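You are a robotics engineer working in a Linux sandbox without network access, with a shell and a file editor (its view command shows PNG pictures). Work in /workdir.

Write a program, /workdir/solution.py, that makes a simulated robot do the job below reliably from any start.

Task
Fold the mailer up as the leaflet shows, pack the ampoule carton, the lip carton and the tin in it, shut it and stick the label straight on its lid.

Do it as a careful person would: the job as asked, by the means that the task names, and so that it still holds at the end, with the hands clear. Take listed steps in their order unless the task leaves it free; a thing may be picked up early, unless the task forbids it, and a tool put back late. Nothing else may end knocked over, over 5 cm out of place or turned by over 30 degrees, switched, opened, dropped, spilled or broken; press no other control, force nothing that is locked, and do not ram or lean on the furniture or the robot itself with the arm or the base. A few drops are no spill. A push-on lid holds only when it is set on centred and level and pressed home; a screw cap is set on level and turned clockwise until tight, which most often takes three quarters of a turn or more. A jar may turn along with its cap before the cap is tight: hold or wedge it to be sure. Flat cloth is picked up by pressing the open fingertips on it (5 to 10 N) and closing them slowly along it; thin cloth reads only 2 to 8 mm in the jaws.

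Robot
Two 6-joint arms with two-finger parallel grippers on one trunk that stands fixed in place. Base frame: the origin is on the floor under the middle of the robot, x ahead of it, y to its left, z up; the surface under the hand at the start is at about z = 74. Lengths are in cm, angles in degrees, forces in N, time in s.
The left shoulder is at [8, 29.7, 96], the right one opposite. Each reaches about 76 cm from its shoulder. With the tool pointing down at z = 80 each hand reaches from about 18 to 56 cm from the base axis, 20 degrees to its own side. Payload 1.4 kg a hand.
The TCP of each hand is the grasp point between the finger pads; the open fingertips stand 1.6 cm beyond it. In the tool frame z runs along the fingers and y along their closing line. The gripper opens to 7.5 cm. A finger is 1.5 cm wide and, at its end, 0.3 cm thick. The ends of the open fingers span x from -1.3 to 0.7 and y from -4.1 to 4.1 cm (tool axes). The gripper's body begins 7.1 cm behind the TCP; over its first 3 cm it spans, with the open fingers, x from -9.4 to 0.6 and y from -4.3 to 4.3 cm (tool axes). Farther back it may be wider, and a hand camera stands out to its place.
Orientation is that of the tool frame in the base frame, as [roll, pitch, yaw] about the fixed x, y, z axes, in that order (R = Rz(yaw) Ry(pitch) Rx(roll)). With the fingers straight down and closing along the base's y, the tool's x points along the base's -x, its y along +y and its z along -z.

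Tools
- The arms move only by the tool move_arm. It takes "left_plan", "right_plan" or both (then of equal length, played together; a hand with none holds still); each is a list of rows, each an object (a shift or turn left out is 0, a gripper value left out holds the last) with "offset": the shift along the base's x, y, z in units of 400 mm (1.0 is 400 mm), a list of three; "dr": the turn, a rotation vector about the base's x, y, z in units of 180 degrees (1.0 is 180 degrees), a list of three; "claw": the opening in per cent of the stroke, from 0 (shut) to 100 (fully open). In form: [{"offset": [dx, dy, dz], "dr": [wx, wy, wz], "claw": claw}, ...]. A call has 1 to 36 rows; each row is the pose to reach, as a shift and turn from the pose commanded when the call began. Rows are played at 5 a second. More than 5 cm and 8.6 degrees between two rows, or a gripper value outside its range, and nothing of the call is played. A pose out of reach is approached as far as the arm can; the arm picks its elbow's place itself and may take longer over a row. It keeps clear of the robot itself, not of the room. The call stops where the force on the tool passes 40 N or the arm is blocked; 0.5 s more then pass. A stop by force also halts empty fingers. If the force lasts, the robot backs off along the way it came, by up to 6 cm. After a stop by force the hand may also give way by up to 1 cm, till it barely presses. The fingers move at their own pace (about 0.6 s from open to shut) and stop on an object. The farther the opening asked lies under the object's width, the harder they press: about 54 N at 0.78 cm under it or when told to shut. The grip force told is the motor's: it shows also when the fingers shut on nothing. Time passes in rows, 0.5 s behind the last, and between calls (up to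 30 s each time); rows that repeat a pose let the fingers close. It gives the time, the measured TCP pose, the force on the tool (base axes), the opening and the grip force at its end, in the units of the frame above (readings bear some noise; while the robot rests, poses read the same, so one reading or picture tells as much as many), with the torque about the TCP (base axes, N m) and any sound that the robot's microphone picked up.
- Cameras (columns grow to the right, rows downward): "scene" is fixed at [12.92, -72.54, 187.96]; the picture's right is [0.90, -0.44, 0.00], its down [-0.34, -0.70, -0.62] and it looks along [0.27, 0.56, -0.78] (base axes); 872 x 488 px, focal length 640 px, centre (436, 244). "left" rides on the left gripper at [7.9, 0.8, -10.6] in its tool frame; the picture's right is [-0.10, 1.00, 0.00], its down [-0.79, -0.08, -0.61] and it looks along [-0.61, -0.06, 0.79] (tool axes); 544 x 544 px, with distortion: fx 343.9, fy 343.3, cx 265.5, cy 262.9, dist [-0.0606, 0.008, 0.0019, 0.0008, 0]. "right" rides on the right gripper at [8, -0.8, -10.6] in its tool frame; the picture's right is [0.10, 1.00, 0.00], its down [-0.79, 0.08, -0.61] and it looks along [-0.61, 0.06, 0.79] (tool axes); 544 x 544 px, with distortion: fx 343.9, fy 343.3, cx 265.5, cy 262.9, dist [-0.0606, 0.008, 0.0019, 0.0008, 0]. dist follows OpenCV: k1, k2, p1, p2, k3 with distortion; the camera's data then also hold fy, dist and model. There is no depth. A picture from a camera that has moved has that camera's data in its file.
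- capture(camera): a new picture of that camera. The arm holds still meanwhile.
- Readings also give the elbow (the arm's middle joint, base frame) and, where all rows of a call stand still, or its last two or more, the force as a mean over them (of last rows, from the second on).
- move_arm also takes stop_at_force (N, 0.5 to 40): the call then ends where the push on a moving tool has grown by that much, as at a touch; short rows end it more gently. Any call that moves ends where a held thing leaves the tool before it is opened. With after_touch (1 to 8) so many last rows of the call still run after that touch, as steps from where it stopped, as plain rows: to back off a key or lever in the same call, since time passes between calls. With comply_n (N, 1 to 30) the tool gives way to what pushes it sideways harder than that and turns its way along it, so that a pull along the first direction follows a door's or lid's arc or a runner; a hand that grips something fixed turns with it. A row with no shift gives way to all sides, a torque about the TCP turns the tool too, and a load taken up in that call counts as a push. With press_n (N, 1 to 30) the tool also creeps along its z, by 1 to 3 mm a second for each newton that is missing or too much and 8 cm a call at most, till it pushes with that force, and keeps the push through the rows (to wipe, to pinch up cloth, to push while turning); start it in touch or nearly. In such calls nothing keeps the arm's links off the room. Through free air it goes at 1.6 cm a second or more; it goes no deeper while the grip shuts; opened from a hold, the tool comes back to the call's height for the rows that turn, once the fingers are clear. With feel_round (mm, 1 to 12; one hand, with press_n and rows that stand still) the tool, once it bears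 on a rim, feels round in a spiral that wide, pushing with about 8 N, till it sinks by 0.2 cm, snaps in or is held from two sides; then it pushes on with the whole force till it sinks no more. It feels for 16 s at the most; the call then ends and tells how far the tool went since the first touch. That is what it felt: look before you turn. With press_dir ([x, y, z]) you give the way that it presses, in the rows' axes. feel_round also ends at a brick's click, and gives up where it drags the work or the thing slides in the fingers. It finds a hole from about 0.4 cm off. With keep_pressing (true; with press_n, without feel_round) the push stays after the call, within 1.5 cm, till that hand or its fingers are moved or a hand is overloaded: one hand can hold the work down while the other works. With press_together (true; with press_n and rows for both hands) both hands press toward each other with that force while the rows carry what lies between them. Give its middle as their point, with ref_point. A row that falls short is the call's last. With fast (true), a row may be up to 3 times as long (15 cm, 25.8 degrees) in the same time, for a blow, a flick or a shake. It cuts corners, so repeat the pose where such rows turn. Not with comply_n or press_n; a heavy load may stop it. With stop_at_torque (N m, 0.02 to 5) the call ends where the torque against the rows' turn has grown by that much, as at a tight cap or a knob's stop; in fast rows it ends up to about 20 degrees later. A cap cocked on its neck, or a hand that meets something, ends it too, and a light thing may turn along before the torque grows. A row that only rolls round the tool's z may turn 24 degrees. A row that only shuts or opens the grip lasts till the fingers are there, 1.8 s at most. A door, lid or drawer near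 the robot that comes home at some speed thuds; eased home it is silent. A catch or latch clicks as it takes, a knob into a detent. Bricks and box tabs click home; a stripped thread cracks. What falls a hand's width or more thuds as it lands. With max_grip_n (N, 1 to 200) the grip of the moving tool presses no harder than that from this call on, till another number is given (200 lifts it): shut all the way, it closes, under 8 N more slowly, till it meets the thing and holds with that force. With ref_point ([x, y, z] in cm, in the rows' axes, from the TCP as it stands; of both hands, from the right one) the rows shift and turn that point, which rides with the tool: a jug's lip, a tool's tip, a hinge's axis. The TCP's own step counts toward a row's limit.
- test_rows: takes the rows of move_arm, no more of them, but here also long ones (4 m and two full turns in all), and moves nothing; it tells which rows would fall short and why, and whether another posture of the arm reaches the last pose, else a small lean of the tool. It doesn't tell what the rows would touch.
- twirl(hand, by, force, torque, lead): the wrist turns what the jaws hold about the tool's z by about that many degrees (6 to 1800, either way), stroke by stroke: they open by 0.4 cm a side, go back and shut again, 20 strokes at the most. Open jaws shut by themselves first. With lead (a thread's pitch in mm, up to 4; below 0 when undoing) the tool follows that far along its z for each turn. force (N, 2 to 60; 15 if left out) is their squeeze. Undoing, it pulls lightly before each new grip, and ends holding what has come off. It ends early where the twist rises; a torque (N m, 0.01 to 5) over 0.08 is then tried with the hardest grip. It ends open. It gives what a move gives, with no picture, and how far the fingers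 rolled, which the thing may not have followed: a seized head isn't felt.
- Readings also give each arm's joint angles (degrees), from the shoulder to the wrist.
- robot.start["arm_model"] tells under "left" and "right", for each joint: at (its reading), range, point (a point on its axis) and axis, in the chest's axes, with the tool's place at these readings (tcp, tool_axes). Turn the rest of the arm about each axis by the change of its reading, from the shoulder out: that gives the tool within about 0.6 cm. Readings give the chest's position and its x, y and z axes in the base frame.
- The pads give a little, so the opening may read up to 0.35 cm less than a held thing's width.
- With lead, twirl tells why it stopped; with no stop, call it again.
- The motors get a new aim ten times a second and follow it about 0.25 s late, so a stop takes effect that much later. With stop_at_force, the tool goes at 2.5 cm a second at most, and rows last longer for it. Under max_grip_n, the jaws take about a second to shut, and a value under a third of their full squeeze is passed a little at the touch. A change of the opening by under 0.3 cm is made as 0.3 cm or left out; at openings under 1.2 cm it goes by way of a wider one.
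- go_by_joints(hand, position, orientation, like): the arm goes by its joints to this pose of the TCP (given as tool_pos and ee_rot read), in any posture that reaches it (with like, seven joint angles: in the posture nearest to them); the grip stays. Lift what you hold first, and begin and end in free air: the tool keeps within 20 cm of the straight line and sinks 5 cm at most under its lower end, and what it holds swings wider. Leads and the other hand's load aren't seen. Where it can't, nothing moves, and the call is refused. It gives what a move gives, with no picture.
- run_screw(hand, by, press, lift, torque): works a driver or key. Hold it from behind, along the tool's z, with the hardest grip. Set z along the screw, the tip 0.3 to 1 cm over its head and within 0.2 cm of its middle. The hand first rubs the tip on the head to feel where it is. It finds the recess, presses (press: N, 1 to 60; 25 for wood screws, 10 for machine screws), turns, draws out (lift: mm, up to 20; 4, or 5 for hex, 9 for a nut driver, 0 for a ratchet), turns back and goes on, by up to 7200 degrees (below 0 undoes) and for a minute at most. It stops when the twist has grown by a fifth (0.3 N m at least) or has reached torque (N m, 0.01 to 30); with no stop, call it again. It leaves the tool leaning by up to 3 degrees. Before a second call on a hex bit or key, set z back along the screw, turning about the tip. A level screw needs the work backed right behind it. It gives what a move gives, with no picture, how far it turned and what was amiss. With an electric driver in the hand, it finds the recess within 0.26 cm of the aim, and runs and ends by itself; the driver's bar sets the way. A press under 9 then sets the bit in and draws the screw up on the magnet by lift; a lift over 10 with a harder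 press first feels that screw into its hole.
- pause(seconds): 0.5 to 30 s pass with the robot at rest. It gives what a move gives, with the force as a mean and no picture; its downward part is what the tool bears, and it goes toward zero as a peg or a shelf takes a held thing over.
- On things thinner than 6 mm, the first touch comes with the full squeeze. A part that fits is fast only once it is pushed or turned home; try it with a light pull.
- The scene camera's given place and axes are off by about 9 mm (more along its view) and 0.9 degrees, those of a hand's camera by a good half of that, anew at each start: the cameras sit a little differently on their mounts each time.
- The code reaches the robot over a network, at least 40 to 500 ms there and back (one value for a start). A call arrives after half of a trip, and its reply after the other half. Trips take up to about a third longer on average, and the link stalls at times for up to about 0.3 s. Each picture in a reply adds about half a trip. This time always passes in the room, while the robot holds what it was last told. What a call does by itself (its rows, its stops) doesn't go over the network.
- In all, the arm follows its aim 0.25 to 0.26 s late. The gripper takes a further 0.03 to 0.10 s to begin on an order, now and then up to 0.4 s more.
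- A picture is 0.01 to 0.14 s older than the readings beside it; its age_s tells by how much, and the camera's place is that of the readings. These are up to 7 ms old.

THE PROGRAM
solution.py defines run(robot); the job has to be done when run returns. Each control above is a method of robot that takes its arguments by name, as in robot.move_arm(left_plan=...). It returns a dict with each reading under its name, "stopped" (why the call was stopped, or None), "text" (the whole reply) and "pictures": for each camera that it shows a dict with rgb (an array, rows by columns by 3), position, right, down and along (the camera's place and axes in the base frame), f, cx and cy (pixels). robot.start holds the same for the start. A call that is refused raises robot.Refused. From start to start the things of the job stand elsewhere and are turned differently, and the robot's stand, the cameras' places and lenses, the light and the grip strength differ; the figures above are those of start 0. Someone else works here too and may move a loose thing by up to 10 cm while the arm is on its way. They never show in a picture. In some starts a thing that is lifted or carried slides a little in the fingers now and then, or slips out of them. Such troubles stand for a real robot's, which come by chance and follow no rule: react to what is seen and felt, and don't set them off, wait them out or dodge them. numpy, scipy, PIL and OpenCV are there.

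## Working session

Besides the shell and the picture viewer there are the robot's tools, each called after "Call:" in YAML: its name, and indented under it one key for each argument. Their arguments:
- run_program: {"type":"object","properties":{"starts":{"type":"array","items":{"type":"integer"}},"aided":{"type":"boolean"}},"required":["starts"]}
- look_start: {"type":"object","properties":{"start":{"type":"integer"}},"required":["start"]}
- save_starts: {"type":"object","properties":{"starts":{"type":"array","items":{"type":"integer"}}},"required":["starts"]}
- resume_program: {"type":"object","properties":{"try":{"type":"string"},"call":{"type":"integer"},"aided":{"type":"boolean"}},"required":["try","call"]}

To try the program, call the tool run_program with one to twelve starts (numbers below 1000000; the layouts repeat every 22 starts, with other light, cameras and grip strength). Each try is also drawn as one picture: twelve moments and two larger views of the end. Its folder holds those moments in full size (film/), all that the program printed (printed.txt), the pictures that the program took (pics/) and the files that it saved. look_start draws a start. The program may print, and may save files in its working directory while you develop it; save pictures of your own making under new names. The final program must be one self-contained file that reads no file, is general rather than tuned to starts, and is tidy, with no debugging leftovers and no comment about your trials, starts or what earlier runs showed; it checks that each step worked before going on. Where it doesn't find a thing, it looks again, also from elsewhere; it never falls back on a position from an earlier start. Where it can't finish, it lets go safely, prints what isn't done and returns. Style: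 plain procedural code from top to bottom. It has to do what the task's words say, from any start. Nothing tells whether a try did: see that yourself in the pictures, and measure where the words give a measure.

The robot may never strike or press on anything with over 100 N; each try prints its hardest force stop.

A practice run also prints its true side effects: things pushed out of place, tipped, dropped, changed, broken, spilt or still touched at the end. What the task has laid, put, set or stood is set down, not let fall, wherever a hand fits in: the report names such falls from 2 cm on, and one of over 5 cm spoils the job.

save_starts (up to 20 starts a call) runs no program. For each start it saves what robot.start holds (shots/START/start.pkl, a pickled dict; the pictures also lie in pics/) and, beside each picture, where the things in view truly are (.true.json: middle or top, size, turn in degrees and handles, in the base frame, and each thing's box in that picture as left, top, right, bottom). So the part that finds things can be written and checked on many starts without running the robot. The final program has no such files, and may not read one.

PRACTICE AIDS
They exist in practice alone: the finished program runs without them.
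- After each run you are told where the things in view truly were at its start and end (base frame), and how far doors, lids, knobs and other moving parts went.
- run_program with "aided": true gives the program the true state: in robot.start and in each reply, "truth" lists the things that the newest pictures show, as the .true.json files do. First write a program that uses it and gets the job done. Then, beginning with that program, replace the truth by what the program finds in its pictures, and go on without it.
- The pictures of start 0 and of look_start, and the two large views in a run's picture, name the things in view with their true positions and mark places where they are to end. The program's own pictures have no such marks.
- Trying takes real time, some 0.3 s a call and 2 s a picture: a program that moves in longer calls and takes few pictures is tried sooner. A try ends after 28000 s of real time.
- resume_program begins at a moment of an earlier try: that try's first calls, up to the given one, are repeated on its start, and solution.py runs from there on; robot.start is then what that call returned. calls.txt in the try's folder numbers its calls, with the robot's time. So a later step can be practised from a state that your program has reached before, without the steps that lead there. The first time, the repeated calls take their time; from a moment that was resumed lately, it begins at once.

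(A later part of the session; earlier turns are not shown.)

```bash
cd /workdir; cat src/30_vision.py src/40_fold.py
```

```text
# ---------------------------------------------------------------- pictures

FINGER_END = np.array([(-1.2, 0, -0.95), (-0.6, 0, 0), (0.5, 0, 0), (0.5, 0.3, 0), (0.5, 0.62, -1.3)])


def smoothed(image, sigma):
    return cv2.GaussianBlur(image, (0, 0), sigma)


def disc(radius):
    return cv2.getStructuringElement(cv2.MORPH_ELLIPSE, (2 * radius + 1,) * 2)


def view_of(camera, data):
    """A picture without distortion, with its pixels sorted by colour and its camera's place as the robot reads it."""
    view = SimpleNamespace(camera=camera, f=data['f'], centre=np.array([data['cx'], data['cy']]), origin=np.array(data['position']))
    view.axes = Rotation.from_matrix(np.column_stack([data['right'], data['down'], data['along']])).as_matrix()
    view.pivot, rgb = view.origin, data['rgb']
    if 'dist' in data:
        given, wanted = (np.array([[view.f, 0, data['cx']], [0, fy, data['cy']], [0, 0, 1]]) for fy in (data['fy'], view.f))
        rgb = cv2.undistort(rgb, given, np.array(data['dist']), None, wanted)
    if camera in HANDS:
        view.pivot = reading(camera).p
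        view.origin = view.origin + reading(camera).R @ S.mount[camera]
    view.rgb = smoothed(rgb.astype(np.float32), 1.2) + 2
    red, green, blue = view.rgb.transpose(2, 0, 1)
    view.bright, warm, cool = view.rgb.max(2), np.log(red / green), np.log(blue / green)
    lit = view.bright > 35
    view.colours = {'card': lit & (warm + cool > 0.15) & (warm > 0.17) & (warm < 0.85),
                    'wood': (view.bright > 55) & (warm + cool < -0.08) & (cool < -0.24) & (warm > 0.05),
                    'white': (view.bright > 90) & (abs(warm) < 0.17) & (abs(cool + 0.04) < 0.18),
                    'ampoule carton': lit & (cool - warm > 0.3) & (cool > 0.12),
                    'lip carton': lit & (warm > 0.65) & (cool > -0.15),
                    'tin': lit & (warm < -0.12) & (cool < -0.2)}
    return view


def eye_of(view, error):
    """The camera's true place and axes, given by how much it is shifted and turned from where it is read."""
    turn = turned(error[3:6])
    return view.pivot + error[:3] + turn @ (view.origin - view.pivot), turn @ view.axes


def rays_of(view, eye, pixels):
    return np.c_[(pixels - view.centre) / view.f, np.ones(len(pixels))] @ eye[1].T


def projected(view, eye, points):
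    """Pixels and depths."""
    local = (points - eye[0]) @ eye[1]
    return view.centre + view.f * local[:, :2] / np.maximum(local[:, 2:], 0.5), local[:, 2]


def on_level(view, eye, pixels, height):
    rays = rays_of(view, eye, pixels)
    return eye[0] + rays * (TABLE + height - eye[0][2]) / np.minimum(rays[:, 2:], -0.02)


def clear_of_arms(view, pixels):
    """Which of these pixels surely do not show the robot."""
    eye = eye_of(view, S.error[view.camera])
    rays = rays_of(view, eye, pixels)
    rays /= length(rays)[:, None]
    clear = np.ones(len(pixels), bool)
    for hand in HANDS:
        centres, radii = arm_balls(hand, joints_of(hand, [reading(hand)]), [reading(hand).gap])
        own = hand == view.camera
        centres = centres[0] - (view.origin if own else eye[0])
        rays_here = rays @ eye[1] @ view.axes.T if own else rays
        radii = radii + (0.55 if own else 1.5)
        apart = length(centres) > radii + 0.3
        clear &= (rays_here @ centres[apart].T < np.sqrt(length(centres[apart]) ** 2 - radii[apart] ** 2)).all(1)
    return clear


def at_pixels(image, pixels):
    columns, rows = np.clip(np.round(pixels).astype(int), 0, np.array(image.shape[1::-1]) - 1).T
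    return image[rows, columns]


def mount_error(view):
    """How far a hand's camera sits from its given place, in tool axes, from the outline of the open fingertips."""
    tips, eye = reading(view.camera), (view.origin, view.axes)
    points, normals = [], []
    for side in (-1, 1):
        corners = tips.p + (FINGER_END * (1, side, 1) + side * tips.gap / 2 * Y) @ tips.R.T
        pixels = projected(view, eye, corners)[0]
        for k in range(len(corners) - 1):
            normal = (pixels[k + 1] - pixels[k])[::-1] * (1, -1)
            points += [*np.linspace(corners[k], corners[k + 1], 8)[1:-1]]
            normals += [normal / length(normal) * np.sign(normal @ (pixels[k] - pixels.mean(0)))] * 6
    shade, best = np.log(view.bright), np.zeros(3)
    for step in (0.09, 0.02):
        shifts = best + step * np.array([*product(range(-14, 15), range(-14, 15), range(-16, 17, 2))]) @ view.axes.T
        pixels = projected(view, eye, (points - shifts[:, None]).reshape(-1, 3))[0].reshape(len(shifts), -1, 2)
        outer, inner = (cv2.remap(shade, np.float32(pixels + side * np.array(normals)), None, cv2.INTER_LINEAR) for side in (2, -2))
        contrast = np.minimum((np.exp(outer - inner) - 1) / (np.exp(outer - inner) + 1), 0.9)
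        best, found = shifts[contrast.mean(1).argmax()], contrast[contrast.mean(1).argmax()]
    return best @ tips.R if np.percentile(found, 15) > 0.15 else None


def add_card_marks(view):
    """Adds the card's edges (pixels and outward normals) and a grid of pixels that show card or bare table."""
    pink = smoothed(view.rgb @ np.float32([1, -2, 1]), 0.8)
    scale = 125 / np.maximum(cv2.dilate(pink, disc(4)), 14)
    slopes = [cv2.Sobel(pink, cv2.CV_32F, *order) * scale for order in ((1, 0), (0, 1))]
    pixels = np.argwhere(cv2.Canny(*(slope.astype(np.int16) for slope in slopes), 60, 110, L2gradient=True))[::2, ::-1].astype(float)
    normals = -np.column_stack([at_pixels(slope, pixels) for slope in slopes])
    normals /= length(normals)[:, None]
    card = view.colours['card']
    keep = at_pixels(card, pixels - 2 * normals) & at_pixels(card, pixels - 4 * normals) & clear_of_arms(view, pixels)
    keep &= ((pixels > 3) & (pixels < np.array(card.shape[::-1]) - 4)).all(1)
    pixels, normals = pixels[keep], normals[keep]
    both = at_pixels(card, pixels + 3 * normals) & at_pixels(card, pixels + 6 * normals)
    view.edges, view.normals = np.vstack([pixels, pixels[both]]), np.vstack([normals, -normals[both]])
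    grid = np.mgrid[4:card.shape[1]:8, 4:card.shape[0]:8].reshape(2, -1).T.astype(float)
    grid = grid[(at_pixels(card, grid) | at_pixels(view.colours['wood'], grid)) & clear_of_arms(view, grid)]
    view.grid, view.on_card = grid, at_pixels(card, grid)


# ---------------------------------------------------------------- fitting the mailer to a picture

NAMES = list(PANELS)
CELL, CORNER = 0.05, np.array([-26, -14])


def flat_map():
    """The flat blank as a map that holds the number of the panel at each place, or -1."""
    image = np.full((900, 1040), -1, np.int16)
    for number, outline in [*enumerate(panel.outline for panel in PANELS.values()), *((-1, slot) for slot in SLOTS)]:
        cv2.fillPoly(image, [np.round(8 * (outline - CORNER) / CELL).astype(np.int32)], number, shift=3)
    return image


FLAT_MAP = flat_map()


def panel_at(points):
    return at_pixels(FLAT_MAP, (points - CORNER) / CELL)


def rim_samples():
    """Points round the panels: panel, place, direction along the rim, and the panel beyond if it is a hinge."""
    rows = []
    for outline in [panel.outline for panel in PANELS.values()] + SLOTS:
        for a, b in zip(outline, np.roll(outline, -1, 0)):
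            count = int(np.ceil(length(b - a) / 0.3))
            points = a + np.outer((np.arange(count) + 0.5) / count, b - a)
            for along in ((b - a) / length(b - a), (a - b) / length(b - a)):
                left = 0.09 * np.array([-along[1], along[0]])
                rows += [(inside, *p, *along, beyond) for p, inside, beyond in zip(points, panel_at(points + left), panel_at(points - left))
                         if inside >= 0 and inside != beyond]
    rows = np.unique(np.round(rows, 3), axis=0)
    return SimpleNamespace(panel=rows[:, 0].astype(int), place=rows[:, 1:3], along=rows[:, 3:5], beyond=rows[:, 5].astype(int))


def hangs_on(name, root):
    return name == root or name is not None and hangs_on(PANELS[name].parent, root)


RIM = rim_samples()
CARRIED_BY = np.array([[hangs_on(name, root) for root in NAMES[1:]] for name in NAMES])
HINGES = np.array([[(*panel.hinge, 0), np.cross(panel.runs, Z)] for panel in PANELS.values()])


def posed(state, origin):
    """The panels' axes and origins, and the camera's place in each panel's frame. A state is the camera's error, the pose and the folds."""
    frames = panel_frames(dict(zip(NAMES[1:], state[9:])))
    axes = about(Z, state[8]) @ np.array([frames[name][0] for name in NAMES])
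    origins = placed(state[6:9], [frames[name][1] for name in NAMES])
    return axes, origins, np.einsum('pij,pi->pj', axes, origin - origins)


def first_hit(axes, seen_from, rays):
    """After how many of its lengths each ray meets the card."""
    local = rays @ axes
    rise = np.where(abs(local[..., 2]) < 1e-6, 1e-6, local[..., 2])
    reach = (np.sign(seen_from[:, 2:]) * CARD / 2 - seen_from[:, 2:]) / rise
    met = panel_at((seen_from[:, None, :2] + reach[..., None] * local[..., :2]).reshape(-1, 2)).reshape(reach.shape)
    return np.where((met == np.arange(len(NAMES))[:, None]) & (reach > 0), reach, np.inf).min(0)


def visible_rim(view, state):
    """The edges that the camera should see: pixels, outward normals, and how far they move outward with the state."""
    eye = eye_of(view, state)
    axes, origins, seen_from = posed(state, eye[0])
    face = np.sign(seen_from[:, 2])
    points = np.einsum('nij,nj->ni', axes[RIM.panel], np.c_[RIM.place, face[RIM.panel] * CARD / 2]) + origins[RIM.panel]
    pixels, depth = projected(view, eye, points)
    fold = state[8 + np.maximum(RIM.panel, RIM.beyond)]
    keep = (RIM.beyond < 0) | (abs(fold) > 25) & ((face[RIM.panel] * fold < 0) | (face[RIM.beyond] * fold < 0))
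    keep &= (depth > 1.5) & (abs(pixels - view.centre) < 1.15 * view.centre).all(1)
    keep[keep] = first_hit(axes, seen_from, points[keep] - eye[0]) > 1 - 0.4 / depth[keep]
    points, pixels, depth, panel = points[keep], pixels[keep], depth[keep], RIM.panel[keep]
    outward = face[panel, None] * np.cross(np.einsum('nij,nj->ni', axes[panel, :, :2], RIM.along[keep]), eye[0] - points)
    normals = outward @ eye[1][:, :2]
    slope = outward * (view.f / depth / length(normals))[:, None]

    def turning(pivots):
        return np.radians(np.cross(points - pivots, slope))
    hinge_points, hinge_axes = np.einsum('pij,pkj->kpi', axes, HINGES)[:, 1:]
    folding = np.einsum('pni,pi->np', turning((hinge_points + origins[1:])[:, None]), hinge_axes) * CARRIED_BY[panel]
    moves = np.c_[-slope, -turning(view.pivot + state[:3]), slope[:, :2], turning(origins[0])[:, 2], folding]
    return pixels, normals / length(normals)[:, None], moves


def matched(view, state, scale):
    """For each edge in the picture: how far it lies outside its partner on the model, its weight, and the partner's moves."""
    pixels, normals, moves = visible_rim(view, state)
    if len(pixels) == 0 or len(view.edges) == 0:
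        return np.zeros(0), np.zeros(0), np.zeros((0, len(state)))
    reach = 2.5 * scale + 6
    distance, partner = cKDTree(np.c_[pixels, reach * normals]).query(np.c_[view.edges, reach * view.normals])
    misses = ((view.edges - pixels[partner]) * normals[partner]).sum(1)
    return misses, 1 / (1 + (misses / scale) ** 2 + (distance / reach) ** 4) ** 2, moves[partner]


def stray_share(view, state):
    """The card that is seen outside the model and the table that is seen inside it, as a share of the card seen."""
    eye = eye_of(view, state)
    axes, _, seen_from = posed(state, eye[0])
    covered = np.isfinite(first_hit(axes, seen_from, rays_of(view, eye, view.grid)))
    return (covered != view.on_card).sum() / max(view.on_card.sum(), 1)


def fitted(view, start, prior, spread, scales=(32, 32, 22, 16, 11, 8, 6, 4, 3, 2, 2)):
    """Moves the model's edges onto the picture's, from coarse to fine."""
    state = start.copy()
    for scale in scales:
        misses, weights, moves = matched(view, state, scale)
        pull = moves.T * weights / (3 * scale) ** 2
        information = pull @ moves + np.diag(spread ** -2.0)
        state += np.linalg.solve(information, pull @ misses + (prior - state) / spread ** 2)
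    return SimpleNamespace(state=state, support=weights.sum(), stray=stray_share(view, state),
                           doubt=np.sqrt(np.diag(np.linalg.inv(information))))


# ---------------------------------------------------------------- laying the blank straight

def room_round(pose):
    """The room between the flat blank at this pose and the tray or the feeder."""
    points = placed(pose, BLANK_OUTLINE)
    rooms = []
    for name in ('tray', 'feeder'):
        local = (points - placed(S.places[name], np.zeros(3))) @ about(Z, S.places[name][2])
        beyond = np.abs(local[:, :2]) - np.array(SIZES[name][:2]) / 2
        rooms.append((length(np.maximum(beyond, 0)) + np.minimum(beyond.max(1), 0)).min())
    return rooms


def work_pose(x):
    """The straight pose at this distance that leaves most room beside the side flaps and suits both arms."""
    def cost(y):
        tray, feeder = room_round((x, y, -90))
        return 3 * max(4.5 - tray, 0) + 3 * max(6 - feeder, 0) + 0.25 * abs(y)
    return np.array([x, min(np.arange(-22, 22, 0.5), key=cost), -90])


def next_pose(goal):
    """Where the next drag should take the blank: nearer to the goal, clear of the other things, on the table."""
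    turn = wrap(goal[2] - S.mailer[2])
    turn /= np.ceil(max(abs(turn), 1) / 40)

    def cost(pose):
        total = 0.2 * length(pose[:2] - goal[:2])
        for share in (0.35, 0.7, 1):
            on_way = S.mailer + share * (pose - S.mailer)
            ahead = placed(on_way, BLANK_OUTLINE)[:, 0]
            total += sum(max(1.5 - room, 0) for room in room_round(on_way))
            total += max(max(BEAM[0] + 1.5, S.edge - 7) - ahead.min(), 0) + max(ahead.max() - S.edge - 46.5, 0)
        return total
    shifts = np.arange(-10, 10.1, 1.25)
    return min((np.array([goal[0] + dx, goal[1] + dy, S.mailer[2] + turn]) for dx, dy in product(shifts, shifts)), key=cost)


def drag(target):
    """Both hands press on the card and carry it over the table to the target pose."""
    start = S.mailer.copy()
    poses = [start + share * (target - start) for share in np.linspace(0, 1, 5)]
    spots = list(product(np.linspace(-4.5, 4.5, 4), (1, 3, 8)))
    if S.folds.get('front wall', 0) < 5:
        spots += [*product((-15, -12, -8, 8, 12, 15), (-2, 1, 3)), *product((-6, 0, 6), (-9, -3, 15))]
    spots = np.pad(spots, ((0, 0), (0, 1)))
    tracks = np.array([placed(pose, spots) for pose in poses])
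    middle = tracks[2].mean(0)
    plans = {}
    for hand in HANDS:
        liked = np.array([min(middle[0] - 2, 42), 0.7 * middle[1] - 9 * OUTWARD[hand], TABLE])
        off_table = np.maximum(S.edge + 3 - tracks[..., 0].min(0), 0)
        track = tracks[:, np.argmin(length(tracks[2] - liked) + 9 * off_table)]

        def make(lean, forward, yaw):
            R = tool(lean, forward, yaw)
            ahead = about(Z, 90) @ (track[-1] - track[0]) * (OUTWARD[hand], 1, 0)
            pull = 3.8 * ahead / max(length(ahead), 0.5)
            steps = ([(track[0], 9, 0), (track[0], 1.5, 0), (track[0], -0.1, 0), (track[0], -0.1, -8 * Z)]
                     + [(p, -0.1, pull - 8 * Z) for p in track] + [(track[-1], -0.1, -7 * Z), (track[-1], 0, 0), (track[-1], 9, 0)])
            return [at(hand, (0, 0, CARD + dip(R) + z), R, push=push + np.zeros(3), pose=(*p[:2], -90)) for p, z, push in steps]
        other = swept('left', plans['left']) if plans else None
        plans[hand] = make(**choose(hand, make, obstacles(), other, lean=(25, 35, 15), forward=(10, 20, 30, 0), yaw=(0, 20, 40)))
    arrive({hand: ways[0] for hand, ways in plans.items()})
    for part, cm in ((slice(1, 2), 3), (slice(2, -1), 0.9), (slice(-1, None), 3)):
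        if not move({hand: ways[part] for hand, ways in plans.items()}, cm, settle=0):
            raise Failed('the hands were stopped while they moved the blank')
    S.mailer = target


def arrive(goals):
    """Brings both hands to their goals, the one first that the other is less in the way of."""
    cloud = obstacles()
    costs = {hand: trouble(hand, [goal], cloud, standing(OTHER[hand])) for hand, goal in goals.items()}
    order = sorted(goals, key=costs.get)
    if costs[order[0]] > 6:
        park(order[1])
    for hand in order:
        travel(hand, goals[hand])


def lay_straight(x):
    for _ in range(9):
        goal = work_pose(x)
        if length(goal[:2] - S.mailer[:2]) < 1.5 and abs(wrap(goal[2] - S.mailer[2])) < 5:
            return
        drag(next_pose(goal))
        find_mailer()
    raise Failed('the blank could not be laid straight')


# ---------------------------------------------------------------- creasing flaps that lie on the table

def hold_down(hand, places, avoid, sweeps=(), force=25):
    """Presses the mailer on the table with the shut fingers, out of the way of the other hand's waypoints."""
    def make(place, lean, forward, yaw):
        R = tool(lean, forward, yaw)
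        return [at(hand, (*place, z + CARD + dip(R)), R, push=push)
                for z, push in ((9, (0, 0, 0)), (1.8, (0, 0, 0)), (-0.1, (0, 0, 0)), (-0.1, (0, 0, -force)))]
    chosen = choose(hand, make, obstacles(sweeps=sweeps), swept(OTHER[hand], avoid),
                    place=places, lean=(20, 30, 10, 40), forward=(10, 0, 20, -10), yaw=(0, -25, 25, -50, 50))
    arrive({hand: make(**chosen)[0], OTHER[hand]: avoid[0]})
    look(hand)
    ways = make(**chosen)
    stroke(hand, ways[:2], cm=3, settle=0)
    stroke(hand, ways[2:], cm=0.7)


def let_go(hand):
    here = S.aim[hand]
    stroke(hand, [shifted(here, 0.3 * Z), shifted(here, 8.5 * Z)], cm=2.5, settle=0)


# A flap that lies on the table: a point of its hinge, the way it runs from there and how far.
Flap = namedtuple('Flap', 'hinge runs span')


def round_hinge(flap, angle, radius, behind=0.45, lowest=0.5):
    """The place just behind the flap's outer face at this angle and distance from its hinge."""
    c, s = cos_sin(angle)
    place = flap.hinge + flap.runs * (radius * c + behind * s)
    return place + Z * max(CARD / 2 + radius * s - behind * c, lowest)


def leaning(flap, R, lean):
    return about(np.cross(flap.runs, Z), -lean) @ R


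def pry_ways(hand, flap, R, floor=0.0, edge=0.0):
    """The upright finger meets the table beside the flap, pushes on its edge and lifts it by friction."""
    def beside(out, z, inward=0, down=0):
        return at(hand, flap.hinge + flap.runs * (flap.span + 0.3 + out) + z * Z, R, push=-inward * flap.runs - down * Z)
    lift = []
    for angle in np.linspace(0, 48, 4):
        c, s = cos_sin(angle)
        lift.append(at(hand, flap.hinge + flap.runs * (0.3 + edge + flap.span * c) + Z * (floor + 0.3 + flap.span * s), R,
                       push=-7.5 * (c * flap.runs + 0.3 * s * Z)))
    return SimpleNamespace(over=[beside(1.3, 9), beside(1.3, 3)], touch=[beside(1.3, dip(R)), beside(1.3, dip(R) - 0.1, down=6)],
                           push=[beside(1.3, floor, 2, 4), beside(0, floor, 10, 4), beside(0, floor, 7.5, 3)], lift=lift,
                           leave=[beside(0.5, 0.75 * flap.span + 0.5), beside(1.8, 0.6 * flap.span)])


def joined(parts):
    return [way for ways in vars(parts).values() for way in ways]


def pry(hand, flap, R):
    stroke(hand, pry_ways(hand, flap, R).over, cm=3)
    look(hand)
    ways = pry_ways(hand, flap, R)
    stroke(hand, ways.over[1:] + ways.touch, cm=0.8)
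    floor = tip_on_mailer(hand)[2]
    stroke(hand, pry_ways(hand, flap, R, floor).push, cm=0.6)
    edge = np.clip((tip_on_mailer(hand) - flap.hinge) @ flap.runs - flap.span - 0.3, -0.8, 0.8)
    ways = pry_ways(hand, flap, R, floor, edge)
    stroke(hand, ways.lift, cm=1.6, settle=0)
    stroke(hand, ways.leave, cm=2)


def scoop_ways(hand, flap, R, leans, radius, top):
    """The leaning finger gets under the raised edge and carries the flap round its hinge to the top angle."""
    def way(angle, distance, push=(0, 0, 0)):
        tilted = leaning(flap, R, np.interp(angle, (0, 70), leans))
        return at(hand, round_hinge(flap, angle, distance, lowest=dip(tilted) + 0.15), tilted, push=push)
    span = flap.span
    enter = [way(30, span + 3), way(0, span + 1.5), way(0, span - 0.6), way(20, span - 0.9), way(40, span - 1.4)]
    carry = [way(angle, radius) for angle in np.linspace(60, top, 2 + int(top - 60) // 18)]
    if top < 170:
        return SimpleNamespace(enter=enter, carry=carry, leave=[way(top - 25, span), way(top - 40, span + 3)])
    return SimpleNamespace(enter=enter, carry=carry + [way(top + 3, radius, -4 * Z)],
                           leave=[way(150, radius), way(120, radius), way(95, radius + 0.5), way(72, span + 0.5), way(62, span + 4)])


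def crease(hand, name, flap, postures, leans, radius, top, hold_places, pressed=0.0):
    """Lifts a flap off the table and folds it to the top angle, while the other hand holds the blank down."""
    cloud = obstacles(without=[name])
    upright = choose(hand, lambda R: joined(pry_ways(hand, flap, R)), cloud, None, R=postures)['R']
    scoop = choose(hand, lambda R, leans: joined(scoop_ways(hand, flap, R, leans, radius, top)), cloud, None, R=postures, leans=leans)
    path = joined(pry_ways(hand, flap, upright)) + joined(scoop_ways(hand, flap, radius=radius, top=top, **scoop))
    hold_down(OTHER[hand], hold_places, path, [{name: angle} for angle in np.arange(90, top + 1, 40)])
    for _ in range(3):
        pry(hand, flap, upright)
        look(hand)
        if raised(name):
            break
    ways = scoop_ways(hand, flap, radius=radius, top=top, **scoop)
    stroke(hand, ways.enter[:1], cm=3, settle=0)
    stroke(hand, ways.enter[1:] + ways.carry, settle=1 + round(5 * pressed))
    stroke(hand, ways.leave, cm=1.8)
    look(hand)
    let_go(OTHER[hand])


def raised(name):
    return True


def front_wall_pry_ways(floor=0.0, edge=0.0):
    """The pad of one open finger meets the wall's edge. Rocked on its corner, the finger becomes a ramp under that edge."""
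    def way(radius, z, inward=0.0, down=0.0, lean=-3, yaw=12, forward=11, gap=6):
        R = about(Z, -yaw) @ about(X, forward) @ tool(lean, spin=90)
        place = (5 + 0.55 * (1 - cos_sin(lean)[0]), -FLOOR_V - radius, z + 0.5 * abs(R[2, 0]))
        return at('right', place, R, gap, inward * Y - down * Z, finger=-Y)
    lift = []
    for angle in range(12, 73, 12):
        c, s = cos_sin(angle)
        lift.append(way(edge + WALL * c - 0.1, floor - 0.9 + WALL * s, 7.5 * (1 - angle / 250), -min(angle / 10, 2),
                        38 - angle / 3, -15 + angle / 5, 11 + min(angle / 3, 8), 6 - angle / 20))
    return SimpleNamespace(
        over=[way(8.3, 9), way(8.3, 3)], touch=[way(8.3, 0.1), way(8.3, 0, 0, 6)],
        push=[way(8.3, floor, 2, 4), way(6.9, floor, 9, 4), way(6.9, floor, 7.5, 4)],
        rock=[way(WALL + edge, floor, 7.5, 3, lean, yaw) for lean, yaw in ((18, 12), (38, 12), (38, -15))], lift=lift,
        leave=[way(4.6, 7.5, 0, 0, 15, 0, 10, 2.4), way(7.1, 9, 0, 0, 15, 0, 10, 0)])


def front_wall_fold_ways():
    """The shut fingers carry the raised wall over until it nearly lies on the floor, so that it springs back to upright."""
    def way(angle, radius=5.6, force=0.0):
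        c, s = cos_sin(angle)
        place = round_hinge(Flap(np.array([6.5, -FLOOR_V, 0]), -Y, WALL), angle, radius)
        return at('right', place, tool(15, 10, spin=90), push=force * (s * Y + c * Z))
    return SimpleNamespace(enter=[way(20, 8.5), way(15, 6.5), way(40, 6, 2)],
                           carry=[way(angle, force=angle / 20) for angle in (60, 80, 100, 120, 140, 160, 175)] + [way(175, force=15)],
                           leave=[way(175, force=6), way(150, force=4), way(120, force=2), way(95), way(80), way(70, 8)])


def pry_front_wall():
    stroke('right', front_wall_pry_ways().over, cm=3)
    look('right')
    stroke('right', front_wall_pry_ways().over[1:] + front_wall_pry_ways().touch, cm=0.8)
    floor = tip_on_mailer('right')[2] - 3 * cos_sin(11)[1]
    stroke('right', front_wall_pry_ways(floor).push, cm=0.6)
    edge = np.clip(3 - tip_on_mailer('right')[1] - FLOOR_V - WALL, -0.8, 0.8)
    log('floor', floor, 'edge', edge)
    ways = front_wall_pry_ways(floor, edge)
    for way in ways.rock + ways.lift:
        stroke('right', [way], settle=0)
    stroke('right', ways.leave)
    look('right')


def fold_front_wall():
    hold_down('left', [(-1, 3.8), (0, 3.8), (1, 3.8)], joined(front_wall_pry_ways()) + joined(front_wall_fold_ways()), [{'front wall': 90}], 18)
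    stroke('left', [S.aim['left']._replace(push=S.aim['left'].push - 4 * X)])
    for _ in range(4):
        pry_front_wall()
        expect(front_wall=33)
        if S.folds['front wall'] > 15:
            break
    else:
        raise Failed('the front wall did not come up')
    ways = front_wall_fold_ways()
    stroke('right', ways.enter)
    for way in ways.carry:
        stroke('right', [way])
    stroke('right', ways.leave)
    expect(front_wall=88, left_front_ear=-39, right_front_ear=-39)
    look('right')
    let_go('left')


def lift_side_flap(hand):
    flap = Flap(np.array([17.5, 0, 0]), X, FLAP_U - 17.5)
    crease(hand, hand + ' inner wall', flap, [tool(0, forward, yaw) for yaw in (0, 15) for forward in (5, 12, 18)],
           [(45, 45), (35, 40), (25, 35)], 5, 85, [(3, 0), (5, 0)])


def fold_back_ear(hand):
    flap = Flap(np.array([EAR_U, 8.5, 0]), X, 5.1)
    crease(hand, hand + ' back ear', flap, [tool(0, forward, yaw) for yaw in (0, 15, 25) for forward in (8, 15, 22)],
           [(45, 45), (35, 40), (25, 35)], 3.5, 172, [(3, 4), (5, 3.5)], pressed=1.5)


# ---------------------------------------------------------------- folding flaps that stand

def lead_round(hand, ways):
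    """Goes through waypoints whose push is a mere direction, with the force that the crease is felt to need.

    The hand that holds the mailer pushes against it.
    """
    holder, force = S.aim[OTHER[hand]], 0.0
    for way in ways:
        push = force * way.push
        together({hand: [way._replace(push=push)], OTHER[hand]: [holder._replace(push=holder.push - 0.8 * push * (1, 1, 0))]}, 1.5)
        force = np.clip(felt(hand) @ way.push, 0, 11)


def pinch_fold_ways(hand, hinge, runs, toward, R, radius, start, flat=True):
    """One open finger leads a standing flap round its hinge; both may then press it flat on the panel it hangs on."""
    def way(angle, push=0.0, behind=0.5, room=1.0):
        c, s = cos_sin(angle)
        height = radius * s - behind * c
        gap = height + room if angle > 95 else radius + room
        return at(hand, hinge + runs * (radius * c + behind * s) + toward * height, R, gap, push * (toward * c - runs * s), toward)

    def off(near):
        return shifted(near, -6.5 * near.R[:, 2])
    first = min(start, 20) - 20
    parts = SimpleNamespace(enter=[off(way(first)), way(first)], carry=[way(angle, 1) for angle in (*np.linspace(first + 30, 90, 7), 105, 120)])
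    if flat:
        parts.carry.append(way(135, 1))
        parts.close = [way(145, room=0.15)]
        parts.shut = [at(hand, hinge - 0.75 * radius * runs + 0.15 * toward, R)]
        parts.leave = [way(150, room=0.3), way(130), way(110), way(90, behind=1.0), off(way(90, behind=1.0))]
    else:
        parts.close = [way(100)]
        parts.leave = [way(80), way(55, behind=1.0), off(way(55, behind=1.0))]
    return parts


def pinch_fold(hand, ways, pressed=0.0):
    holder = S.aim[OTHER[hand]]
    stroke(hand, ways.enter, cm=2.5, settle=0)
    lead_round(hand, ways.carry)
    together({hand: ways.close, OTHER[hand]: [holder]})
    if pressed:
        stroke(hand, ways.shut, settle=round(5 * pressed), max_grip_n=40)


def hold_front_wall(hand, avoid):
    """Takes the front wall from above, sets it a little short of upright and presses it on the table."""
    def make(u, lean):
        R = about(X, 4) @ tool(lean, spin=90)
        return [at(hand, (u, -FLOOR_V - 0.25, z), R, gap, (0, 0, -down))
                for z, gap, down in ((10, 4, 0), (7, 4, 0), (4.5, 3, 0), (4.5, 0, 0), (4.5, 0, 14))]
    chosen = choose(hand, make, obstacles(without=['front wall']), swept(OTHER[hand], avoid), u=(3.5, 5, 6.2), lean=(15, 25, 35))
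    arrive({hand: make(**chosen)[0], OTHER[hand]: avoid[0]})
    look(hand)
    ways = make(**chosen)
    stroke(hand, ways[:3], cm=2.5)
    grip(hand, 0)
    stroke(hand, ways[4:])


def release(hand, gap=3, back=7):
    stroke(hand, [shifted(S.aim[hand], 0)], settle=0)
    grip(hand, gap)
    stroke(hand, [shifted(S.aim[hand], back * Z)], cm=2.5, settle=0)


def fold_front_ear(hand):
    name = hand + ' front ear'

    def make(lean, forward):
        hinge = np.array([EAR_U + 0.3, -FLOOR_V - 0.15, 2.6])
        return pinch_fold_ways(hand, hinge, X, Y, tool(lean, forward, spin=90), 3.6, S.folds.get(name, 0))
    chosen = choose(hand, lambda **choice: joined(make(**choice)), obstacles(without=[name, 'front wall']), None,
                    lean=(28, 20, 12), forward=(6, 0))
    hold_front_wall(OTHER[hand], joined(make(**chosen)))
    look(hand)
    ways = make(**chosen)
    pinch_fold(hand, ways, pressed=1.0)
    stroke(hand, ways.leave, max_grip_n=200)
    look(hand)
    release(OTHER[hand])
```

```bash
cd /workdir; cat src/45_walls.py src/50_pack.py src/55_lid.py src/60_label.py
```

```text
# ---------------------------------------------------------------- the back wall and the double side walls

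def back_wall_ways(hand, start, end, forward):
    """The fingers take the standing back ear from above and turn with it round the back wall's hinge."""
    def way(angle, gap=0.0, back_off=0.0):
        R = tool(0, forward + angle - start)
        pinch = np.array([EAR_U + 0.2, FLOOR_V, CARD / 2]) + about(X, angle) @ (0, 4.9, 2.9)
        return at(hand, pinch + (1.2 - back_off) * R[:, 2], R, gap)
    return SimpleNamespace(take=[way(start, 4, 7), way(start, 4, 4), way(start, 4)],
                           carry=[way(angle) for angle in np.linspace(start, end, 9)],
                           back=[way(angle) for angle in np.linspace(end, 0.5 * (end - 5), 4)],
                           leave=[way(0.5 * (end - 5), 4), way(0.5 * (end - 5), 4, 7)])


def raise_back_wall(hand):
    """Raises the back wall in two goes, as the wrist cannot turn far enough in one, and keeps hold of it."""
    path = joined(back_wall_ways(hand, 0, 64, -2)) + joined(back_wall_ways(hand, 27, 86, -2))
    hold_down(OTHER[hand], [(3, -1), (5, -1), (1, -1)], path, [{'back wall': angle} for angle in (30, 60, 75, 88)], force=8)
    for end in (64, 86):
        stroke(hand, back_wall_ways(hand, S.folds.get('back wall', 0), end, -2).take[:1], cm=2.5)
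        look(hand)
        ways = back_wall_ways(hand, S.folds.get('back wall', 0), end, -2)
        stroke(hand, ways.take, cm=2)
        grip(hand, 0, force=40)
        stroke(hand, ways.carry, degrees=5)
        look(hand)
        if end < 80:
            stroke(hand, ways.back)
            grip(hand, 4)
            stroke(hand, ways.leave, cm=2.5)
            expect(back_wall=27)
    expect(back_wall=86)
    let_go(OTHER[hand])


def roll_ways(hand, forward):
    """The shut fingers raise the side flap; then one holds the outer wall while the other leads the inner wall down."""
    flap = Flap(np.array([FLOOR_U, -0.7, 0]), X, FLAP_U - FLOOR_U)

    def behind(angle, radius, lean, gap):
        R = tool(lean, forward)
        return at(hand, round_hinge(flap, angle, radius, lowest=1.0), R, gap, finger=Z)

    def astride(outer, inner):
        across = np.array(inner) - outer
        R = tool(np.degrees(np.arctan2(across[1], -across[0])), forward)
        return at(hand, ((outer[0] + inner[0]) / 2, flap.hinge[1], (outer[1] + inner[1]) / 2), R, length(across))
    return SimpleNamespace(
        enter=[behind(25, 18, 45, 0), behind(0, 16, 45, 0), behind(0, 12, 45, 0)],
        carry=[behind(20, 11.3, 50, 0), behind(40, 10.8, 58, 2.5), behind(55, 10.6, 62, 5), behind(72, 10.6, 62, 7.3),
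               behind(88, 10.6, 62, 7.3), astride((10.5, 3.6), (7.2, 10.2))],
        roll=[astride((10.45, 3.6), (6.1, 8.8)), astride((10.45, 3.6), (5.7, 7.1)), astride((10.45, 3.6), (6, 5.4)),
              astride((10.45, 3.4), (6.8, 3.7))])


def roll_side(hand):
    parts = [f'{hand} {name}' for name in ('outer wall', 'wall top', 'inner wall', 'front ear', 'back ear')]
    chosen = choose(hand, lambda forward: joined(roll_ways(hand, forward)), obstacles(without=parts), standing(OTHER[hand]),
                    forward=(28, 24, 20, 15))
    travel(hand, roll_ways(hand, **chosen).enter[0])
    look(hand)
    ways = roll_ways(hand, **chosen)
    stroke(hand, ways.enter, cm=1.8)
    stroke(hand, ways.carry + ways.roll)
    seat_tabs(hand, tool(0, chosen['forward']))
    expect(**{hand + ' outer wall': 90, hand + ' wall top': 84, hand + ' inner wall': 96})


def seat_tabs(hand, R):
    """A firm pinch brings the tabs over the floor's slots; a light one slides down the wall and draws them in."""
    def way(z, gap, down=0):
        return at(hand, (FLOOR_U + 0.1 - max(gap, 0.9) / 2, 0, z), R, gap, (0, 0, -down))
    clicks = S.clicks
    for squeeze in (9, 7, 12, 9):
        stroke(hand, [way(1.4, 3.4), way(1.4, 3.4, 3), way(1.4, 0, 5)], cm=0.8, settle=2)
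        stroke(hand, [way(1.3, 1.5), way(3.3, 1.5)])
        grip(hand, 0, force=squeeze, wait=1)
        log('grasp', S.reply[hand + '_grasp_force'])
        for down in range(11, 32, 3):
            stroke(hand, [way(3.3, 0, down)])
            if S.clicks >= clicks + 2 or tip_on_mailer(hand)[2] < 1.7:
                break
        stroke(hand, [way(tip_on_mailer(hand)[2] + 0.3, 0, 9)], max_grip_n=200)
        if S.clicks > clicks or DRY:
            return
    raise Failed(f'the tabs of the {hand} wall did not click home')


def roll_sides():
    """The right hand holds the back wall up by its ear until the left side wall holds it."""
    raise_back_wall('right')
    stroke('right', [S.aim['right']._replace(push=-9 * Z)])
    roll_side('left')
    stroke('right', [shifted(S.aim['right'], 0)])
    grip('right', 3)
    here = S.aim['right']
    stroke('right', [shifted(here, 3 * Z - 4 * here.R[:, 2]), shifted(here, 8 * Z - 6 * here.R[:, 2])], cm=2)
    roll_side('right')
    release('left')
    release('right')


# ---------------------------------------------------------------- packing

# Length, width and height, in the order of packing.
GOODS = {'ampoule carton': (11.5, 5.2, 1.6), 'lip carton': (8.5, 4.6, 1.6), 'tin': (5.6, 5.6, 1.7)}
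TRAY_FLOOR = 0.4
STACK_V = 1.0


def on_thing(hand, pose, bottom, hold, tilt, gap, up=0.0, down=0.0):
    """A waypoint with the fingers across a thing's width. The hold is the hand's lean and its place along the thing."""
    R = about(X, tilt) @ tool(hold[0], spin=90)
    place = (hold[1], -0.6 * up * np.tan(np.radians(tilt)), bottom + 0.3 + dip(R) + 2.4 * abs(R[2, 1]) + up)
    return at(hand, place, R, gap, (0, 0, -down), pose=pose)


def taking_ways(hand, name, hold, turn, tilt):
    wide = min(GOODS[name][1] + 1.8, FULL_GAP)
    return [on_thing(hand, S.goods[name] + (0, 0, turn), TRAY_FLOOR, hold, tilt, gap, up)
            for gap, up in ((wide, 7), (wide, 2.2), (wide, 0), (0, 0), (0, 9))]


def laying_ways(hand, name, level, hold, turn, tilt):
    width = GOODS[name][1]
    pose = np.array([*placed(S.mailer, (0, STACK_V, 0))[:2], S.mailer[2] + turn])
    return [on_thing(hand, pose, level, hold, tilt, gap, up, down) for gap, up, down in
            ((width, 9.5 - level, 0), (width, 1.2, 0), (width, -0.15, 2), (width + 0.8, 0, 0), (width + 0.8, 9.5 - level, 0))]


def plan_packing(hand, name, level):
    """The hold, and the turn and tilt for taking and for laying, that are the least trouble."""
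    long, wide = GOODS[name][:2]
    turns = range(0, 360, 30) if long == wide else (0, 180)
    turns_in_box = (0, -10, 10, 180, 170, 190) if long > 2 * FLOOR_V - 1 else (90, 270, 0, 180)
    cloud, other = obstacles(without=['tray']), standing(OTHER[hand])
    options = []
    for hold in product((25, 35, 45, 15, 0), {0, 0.33 * (long - wide)}):
        take = min((trouble(hand, taking_ways(hand, name, hold, turn, tilt), cloud, other) + 0.6 * abs(tilt), turn, tilt)
                   for turn, tilt in product(turns, (0, 7, -7)))
        lay = min((trouble(hand, laying_ways(hand, name, level, hold, turn, tilt), cloud, other)
                   + 0.2 * abs(tilt) + 0.1 * abs(wrap(turn, 90)), turn, tilt) for turn, tilt in product(turns_in_box, (0, 6, -6, 12, -12)))
        options.append((take[0] + lay[0] + 0.5 * hold[1] + 0.02 * abs(hold[0] - 25), hold, take[1:], lay[1:]))
    log(name, min(options))
    return min(options)[1:]


def pack(name, level):
    hand = 'left'
    long, wide = GOODS[name][:2]
    hold, take, lay = plan_packing(hand, name, level)
    travel(hand, taking_ways(hand, name, hold, *take)[0])
    look(hand)
    ways = taking_ways(hand, name, hold, *take)
    stroke(hand, ways[:2], cm=2.5, settle=0)
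    stroke(hand, ways[2:3], cm=0.8)
    grip(hand, 0, force=18, wait=0.6)
    stroke(hand, ways[4:], cm=2, carrying=True)
    local = np.outer(np.linspace(-1, 1, 3) * (long - wide) / 2 - hold[1], about(Y, hold[0])[:, 0])
    S.load[hand] = np.c_[local, np.full(3, wide / 2)]
    travel(hand, laying_ways(hand, name, level, hold, *lay)[0]._replace(gap=0), carrying=True)
    S.load[hand] = NO_LOAD
    look(hand)
    ways = laying_ways(hand, name, level, hold, *lay)
    stroke(hand, [way._replace(gap=0) for way in ways[:2]], cm=2, carrying=True)
    stroke(hand, [ways[2]._replace(gap=0)], cm=0.5, settle=2)
    grip(hand, ways[3].gap)
    stroke(hand, ways[3:], cm=2)
    look(hand)


def pack_goods():
    level = CARD
    for name, size in GOODS.items():
        pack(name, level)
        level += size[2]


# ---------------------------------------------------------------- the lid

LID_HINGE = np.array([0, FLOOR_V + 0.1, WALL + CARD / 2])
LID = TUCK_V - LID_V


def on_lid(hand, angle, place, R, gap=0.0, down=0.0, finger=None):
    """A waypoint that is given for the upright lid and has turned forward with it by this angle."""
    turn = about(X, angle)
    return at(hand, LID_HINGE + turn @ place, turn @ R, gap, (0, 0, -down), None if finger is None else turn @ finger)


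def hold_lid(hand, avoid):
    """Takes the upright lid from the side, across its flat wing."""
    def make(lean, s):
        R = tool(lean, spin=90)
        return [on_lid(hand, 0, (7.2, 0, s) - back * R[:, 2], R, gap) for back, gap in ((9.5, 4.5), (0, 4.5), (0, 0))]
    chosen = choose(hand, make, obstacles(without=['lid', hand + ' wing']), swept(OTHER[hand], avoid), lean=(62, 55, 68), s=(6, 5))
    arrive({hand: make(**chosen)[0], OTHER[hand]: avoid[0]})
    look(hand)
    stroke(hand, make(**chosen)[:2], cm=2.5)
    grip(hand, 0)


def let_lid_go(hand):
    grip(hand, 3.5)
    stroke(hand, [shifted(S.aim[hand], -9.5 * S.aim[hand].R[:, 2])], cm=2.5, settle=0)


def tuck_flap_ways(hand):
    """The tuck flap is creased only so far that it still springs against the front wall, which keeps the lid shut."""
    def make(lean, u):
        return pinch_fold_ways(hand, LID_HINGE + (u, 0, LID), Z, -Y, tool(lean, spin=90), 5.1, S.folds.get('tuck flap', 0), flat=False)
    chosen = choose(hand, lambda **choice: joined(make(**choice)), obstacles(without=['tuck flap', 'lid', hand + ' wing']), None,
                    lean=(52, 60, 45), u=(1, 3))
    return lambda: make(**chosen)


def wing_ways(hand):
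    def make(lean, s):
        return pinch_fold_ways(hand, LID_HINGE + (WING_U + 0.2, 0, s), X, -Y, tool(lean, spin=90), 3.7, S.folds.get(hand + ' wing', 0))
    chosen = choose(hand, lambda **choice: joined(make(**choice)), obstacles(without=[hand + ' wing', 'lid']), None,
                    lean=(60, 56, 64), s=(5.2, 4.6))
    return lambda: make(**chosen)


def fold_standing(hand, make, pressed):
    """Gives back the waypoints that let the flap go."""
    travel(hand, make().enter[0])
    look(hand)
    ways = make()
    pinch_fold(hand, ways, pressed)
    return ways.leave


def fold_lid_flaps():
    """The right hand keeps hold of its wing, so as to steady the lid."""
    tuck = tuck_flap_ways('right')
    hold_lid('left', joined(tuck()))
    stroke('right', fold_standing('right', tuck, 0))
    expect(tuck_flap=63)
    look('right')
    leave = fold_standing('right', wing_ways('right'), 0.4)
    expect(right_wing=172)
    let_lid_go('left')
    stroke('left', fold_standing('left', wing_ways('left'), 0.8), max_grip_n=200)
    expect(left_wing=95)
    look('left')
    return leave


def shutting_ways(hand, lean, u):
    """The open fingers sit over the lid's front corner and carry it down; one then presses the lid home."""
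    def astride(angle, up=0.0, behind=0.0, force=0.0):
        R = about(X, -min(angle + 8, 28)) @ tool(np.interp(angle, (0, 30), (lean, 20)), spin=90)
        gap = 3.9 / abs(R[1, 1])
        down = 1.3 + gap * abs(R[2, 1]) - 0.5 * abs(R[2, 0])
        return on_lid(hand, angle, (u, CARD / 2 + behind, LID - down + up), R, gap + behind, force, Y)

    def on_top(angle, force, up=0.0):
        return on_lid(hand, angle, (u, CARD / 2 + 0.2 + up, 7.4), about(X, -7 - angle) @ tool(20, spin=90), 4.4, force, Y)
    return SimpleNamespace(
        enter=[astride(0, 6, 1.5), astride(0, 3.5, 1.5), astride(0, 2, 1.5, 3), astride(0, 0.6, 1.5, 4), astride(0, 0.2, 0, 4)],
        carry=[astride(angle, force=np.interp(angle, (15, 35), (5, 2.5))) for angle in (5, 15, 25, 35, 45, 52, 58, 63, 68)],
        press=[on_top(70, 7), on_top(76, 8), on_top(83, 8), on_top(90, 10), on_top(90, 16)],
        leave=[on_top(90, 6), on_top(90, 0), on_top(90, 0, 1.5), on_top(90, 0, 8)])


def shut_lid(hand, leave):
    chosen = choose(hand, lambda **choice: joined(shutting_ways(hand, **choice)),
                    obstacles(without=['lid', 'tuck flap', 'left wing', 'right wing', 'front wall']), None, lean=(35, 25, 45), u=(2, 4))
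    travel(hand, shutting_ways(hand, **chosen).enter[0])
    look(hand)
    ways = shutting_ways(hand, **chosen)
    for way in ways.enter[:3]: stroke(hand, [way])
    stroke(OTHER[hand], leave, max_grip_n=200)
    expect(right_wing=100)
    for way in ways.enter[3:] + ways.carry + ways.press + ways.leave: stroke(hand, [way])
    expect(lid=90, tuck_flap=90)
    look(hand)


# ---------------------------------------------------------------- the label

LABEL_U, LABEL_HALF, LABEL_PINCH = 2.1, np.array([3.0, 4.0]), 1.3
FEEDER_TOP, LID_TOP = 7.5, WALL + CARD


def at_label(pose, height, hold, tilt, gap, ahead=0.0, back=0.0):
    """A waypoint of the right hand that pinches the label's near end by its faces. The hold is the hand's yaw and spin."""
    R = about(X, -tilt) @ tool(0, 90, -hold[0], hold[1])
    level = R[:, 2] * (1, 1, 0)
    tip = np.array([1.7 * cos_sin(hold[0])[1], LABEL_PINCH - LABEL_HALF[1] + ahead, height]) - back * level / length(level)
    return at('right', tip, R, gap, pose=pose)


def label_taking_ways(hold, tilt):
    return [at_label(S.places['label'], FEEDER_TOP + up, hold, tilt, gap, back=back)
            for gap, back, up in ((4, 4, 0.5), (4, 0, 0.3), (0, 0, 0.3), (0, 0, 6))]


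def label_laying_ways(pose, hold, tilt):
    """The label's far edge meets the lid first, and the fingers come down in an arc about it."""
    def way(angle, gap=0.0, back=0.0, up=0.0):
        c, s = np.multiply(cos_sin(angle), 2 * LABEL_HALF[1] - LABEL_PINCH)
        return at_label(pose, LID_TOP + s + up, hold, tilt, gap, 2 * LABEL_HALF[1] - LABEL_PINCH - c, back)
    return SimpleNamespace(over=[way(tilt + 5, up=4), way(tilt + 5, up=1.3)], down=[way(angle) for angle in np.linspace(tilt + 5, 7, 6)],
                           leave=[way(7, 1), way(7, 1, 3), way(7, 1, 3, 6)])


def label_place():
    return np.array([*placed(S.mailer, (LABEL_U, 0, 0))[:2], S.mailer[2]])


def plan_label():
    """The hold, and the hand's tilt for taking and for laying, that are the least trouble."""
    at_feeder, at_box = obstacles(without=['label', 'feeder']), obstacles(without=['lid', 'label'])
    options = []
    for hold in product((0, 20, -20, 40, -40), (90, -90)):
        take = min((trouble('right', label_taking_ways(hold, tilt), at_feeder, None) + 0.15 * max(tilt, 22), tilt) for tilt in (15, 22, 30, 40))
        lay = min((trouble('right', joined(label_laying_ways(label_place(), hold, tilt)), at_box, None) + 0.08 * tilt, tilt) for tilt in (30, 40, 50))
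        options.append((take[0] + lay[0] + 0.03 * abs(hold[0]), hold, take[1], lay[1]))
    log('label', min(options))
    return min(options)[1:]


def on_label(u, v, R, up=0.0, force=0.0):
    return at('left', (-u, v, LID_TOP + dip(R) + up), R, 0, (0, 0, -force), pose=label_place())


def stick_label():
    hold, take, lay = plan_label()
    park('left')
    travel('right', label_taking_ways(hold, take)[0])
    look('right')
    ways = label_taking_ways(hold, take)
    stroke('right', ways[:2])
    stroke('right', ways[2:3], settle=3)
    stroke('right', ways[3:], carrying=True)
    del S.places['label']
    ways = label_laying_ways(label_place(), hold, lay)
    travel('right', ways.over[0], carrying=True)
    stroke('right', ways.over[1:], carrying=True)

    def make(lean, yaw):
        R = tool(lean, 0, yaw, 90)
        return [on_label(-5, 2.5, R, 7), on_label(0, 2.5, R, 2.5), on_label(0, 2.5, R, 0.5), on_label(0, 2.5, R, 0, 6)]
    chosen = choose('left', make, obstacles(without=['lid']), swept('right', ways.down + ways.leave), lean=(25, 35, 45, 55), yaw=(0, -15, -30))
    travel('left', make(**chosen)[0])
    look('left')
    stroke('right', label_laying_ways(label_place(), hold, lay).down, cm=0.6)
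    stroke('left', make(**chosen)[1:])
    stroke('right', label_laying_ways(label_place(), hold, lay).leave, cm=0.6)
    park('right')
    R = tool(chosen['lean'], 0, chosen['yaw'], 90)
    dabs = ((0.8, 0), (0.1, 0), (0, 7), (0, 7), (0.1, 0), (0.8, 0))
    spots = product((0, -2, 2), np.linspace(3.3, -3.3, 6))
    stroke('left', [on_label(0, 2.5, R, 0.8)] + [on_label(u, v, R, *dab) for u, v in spots for dab in dabs])
    let_go('left')
    look('left')
```

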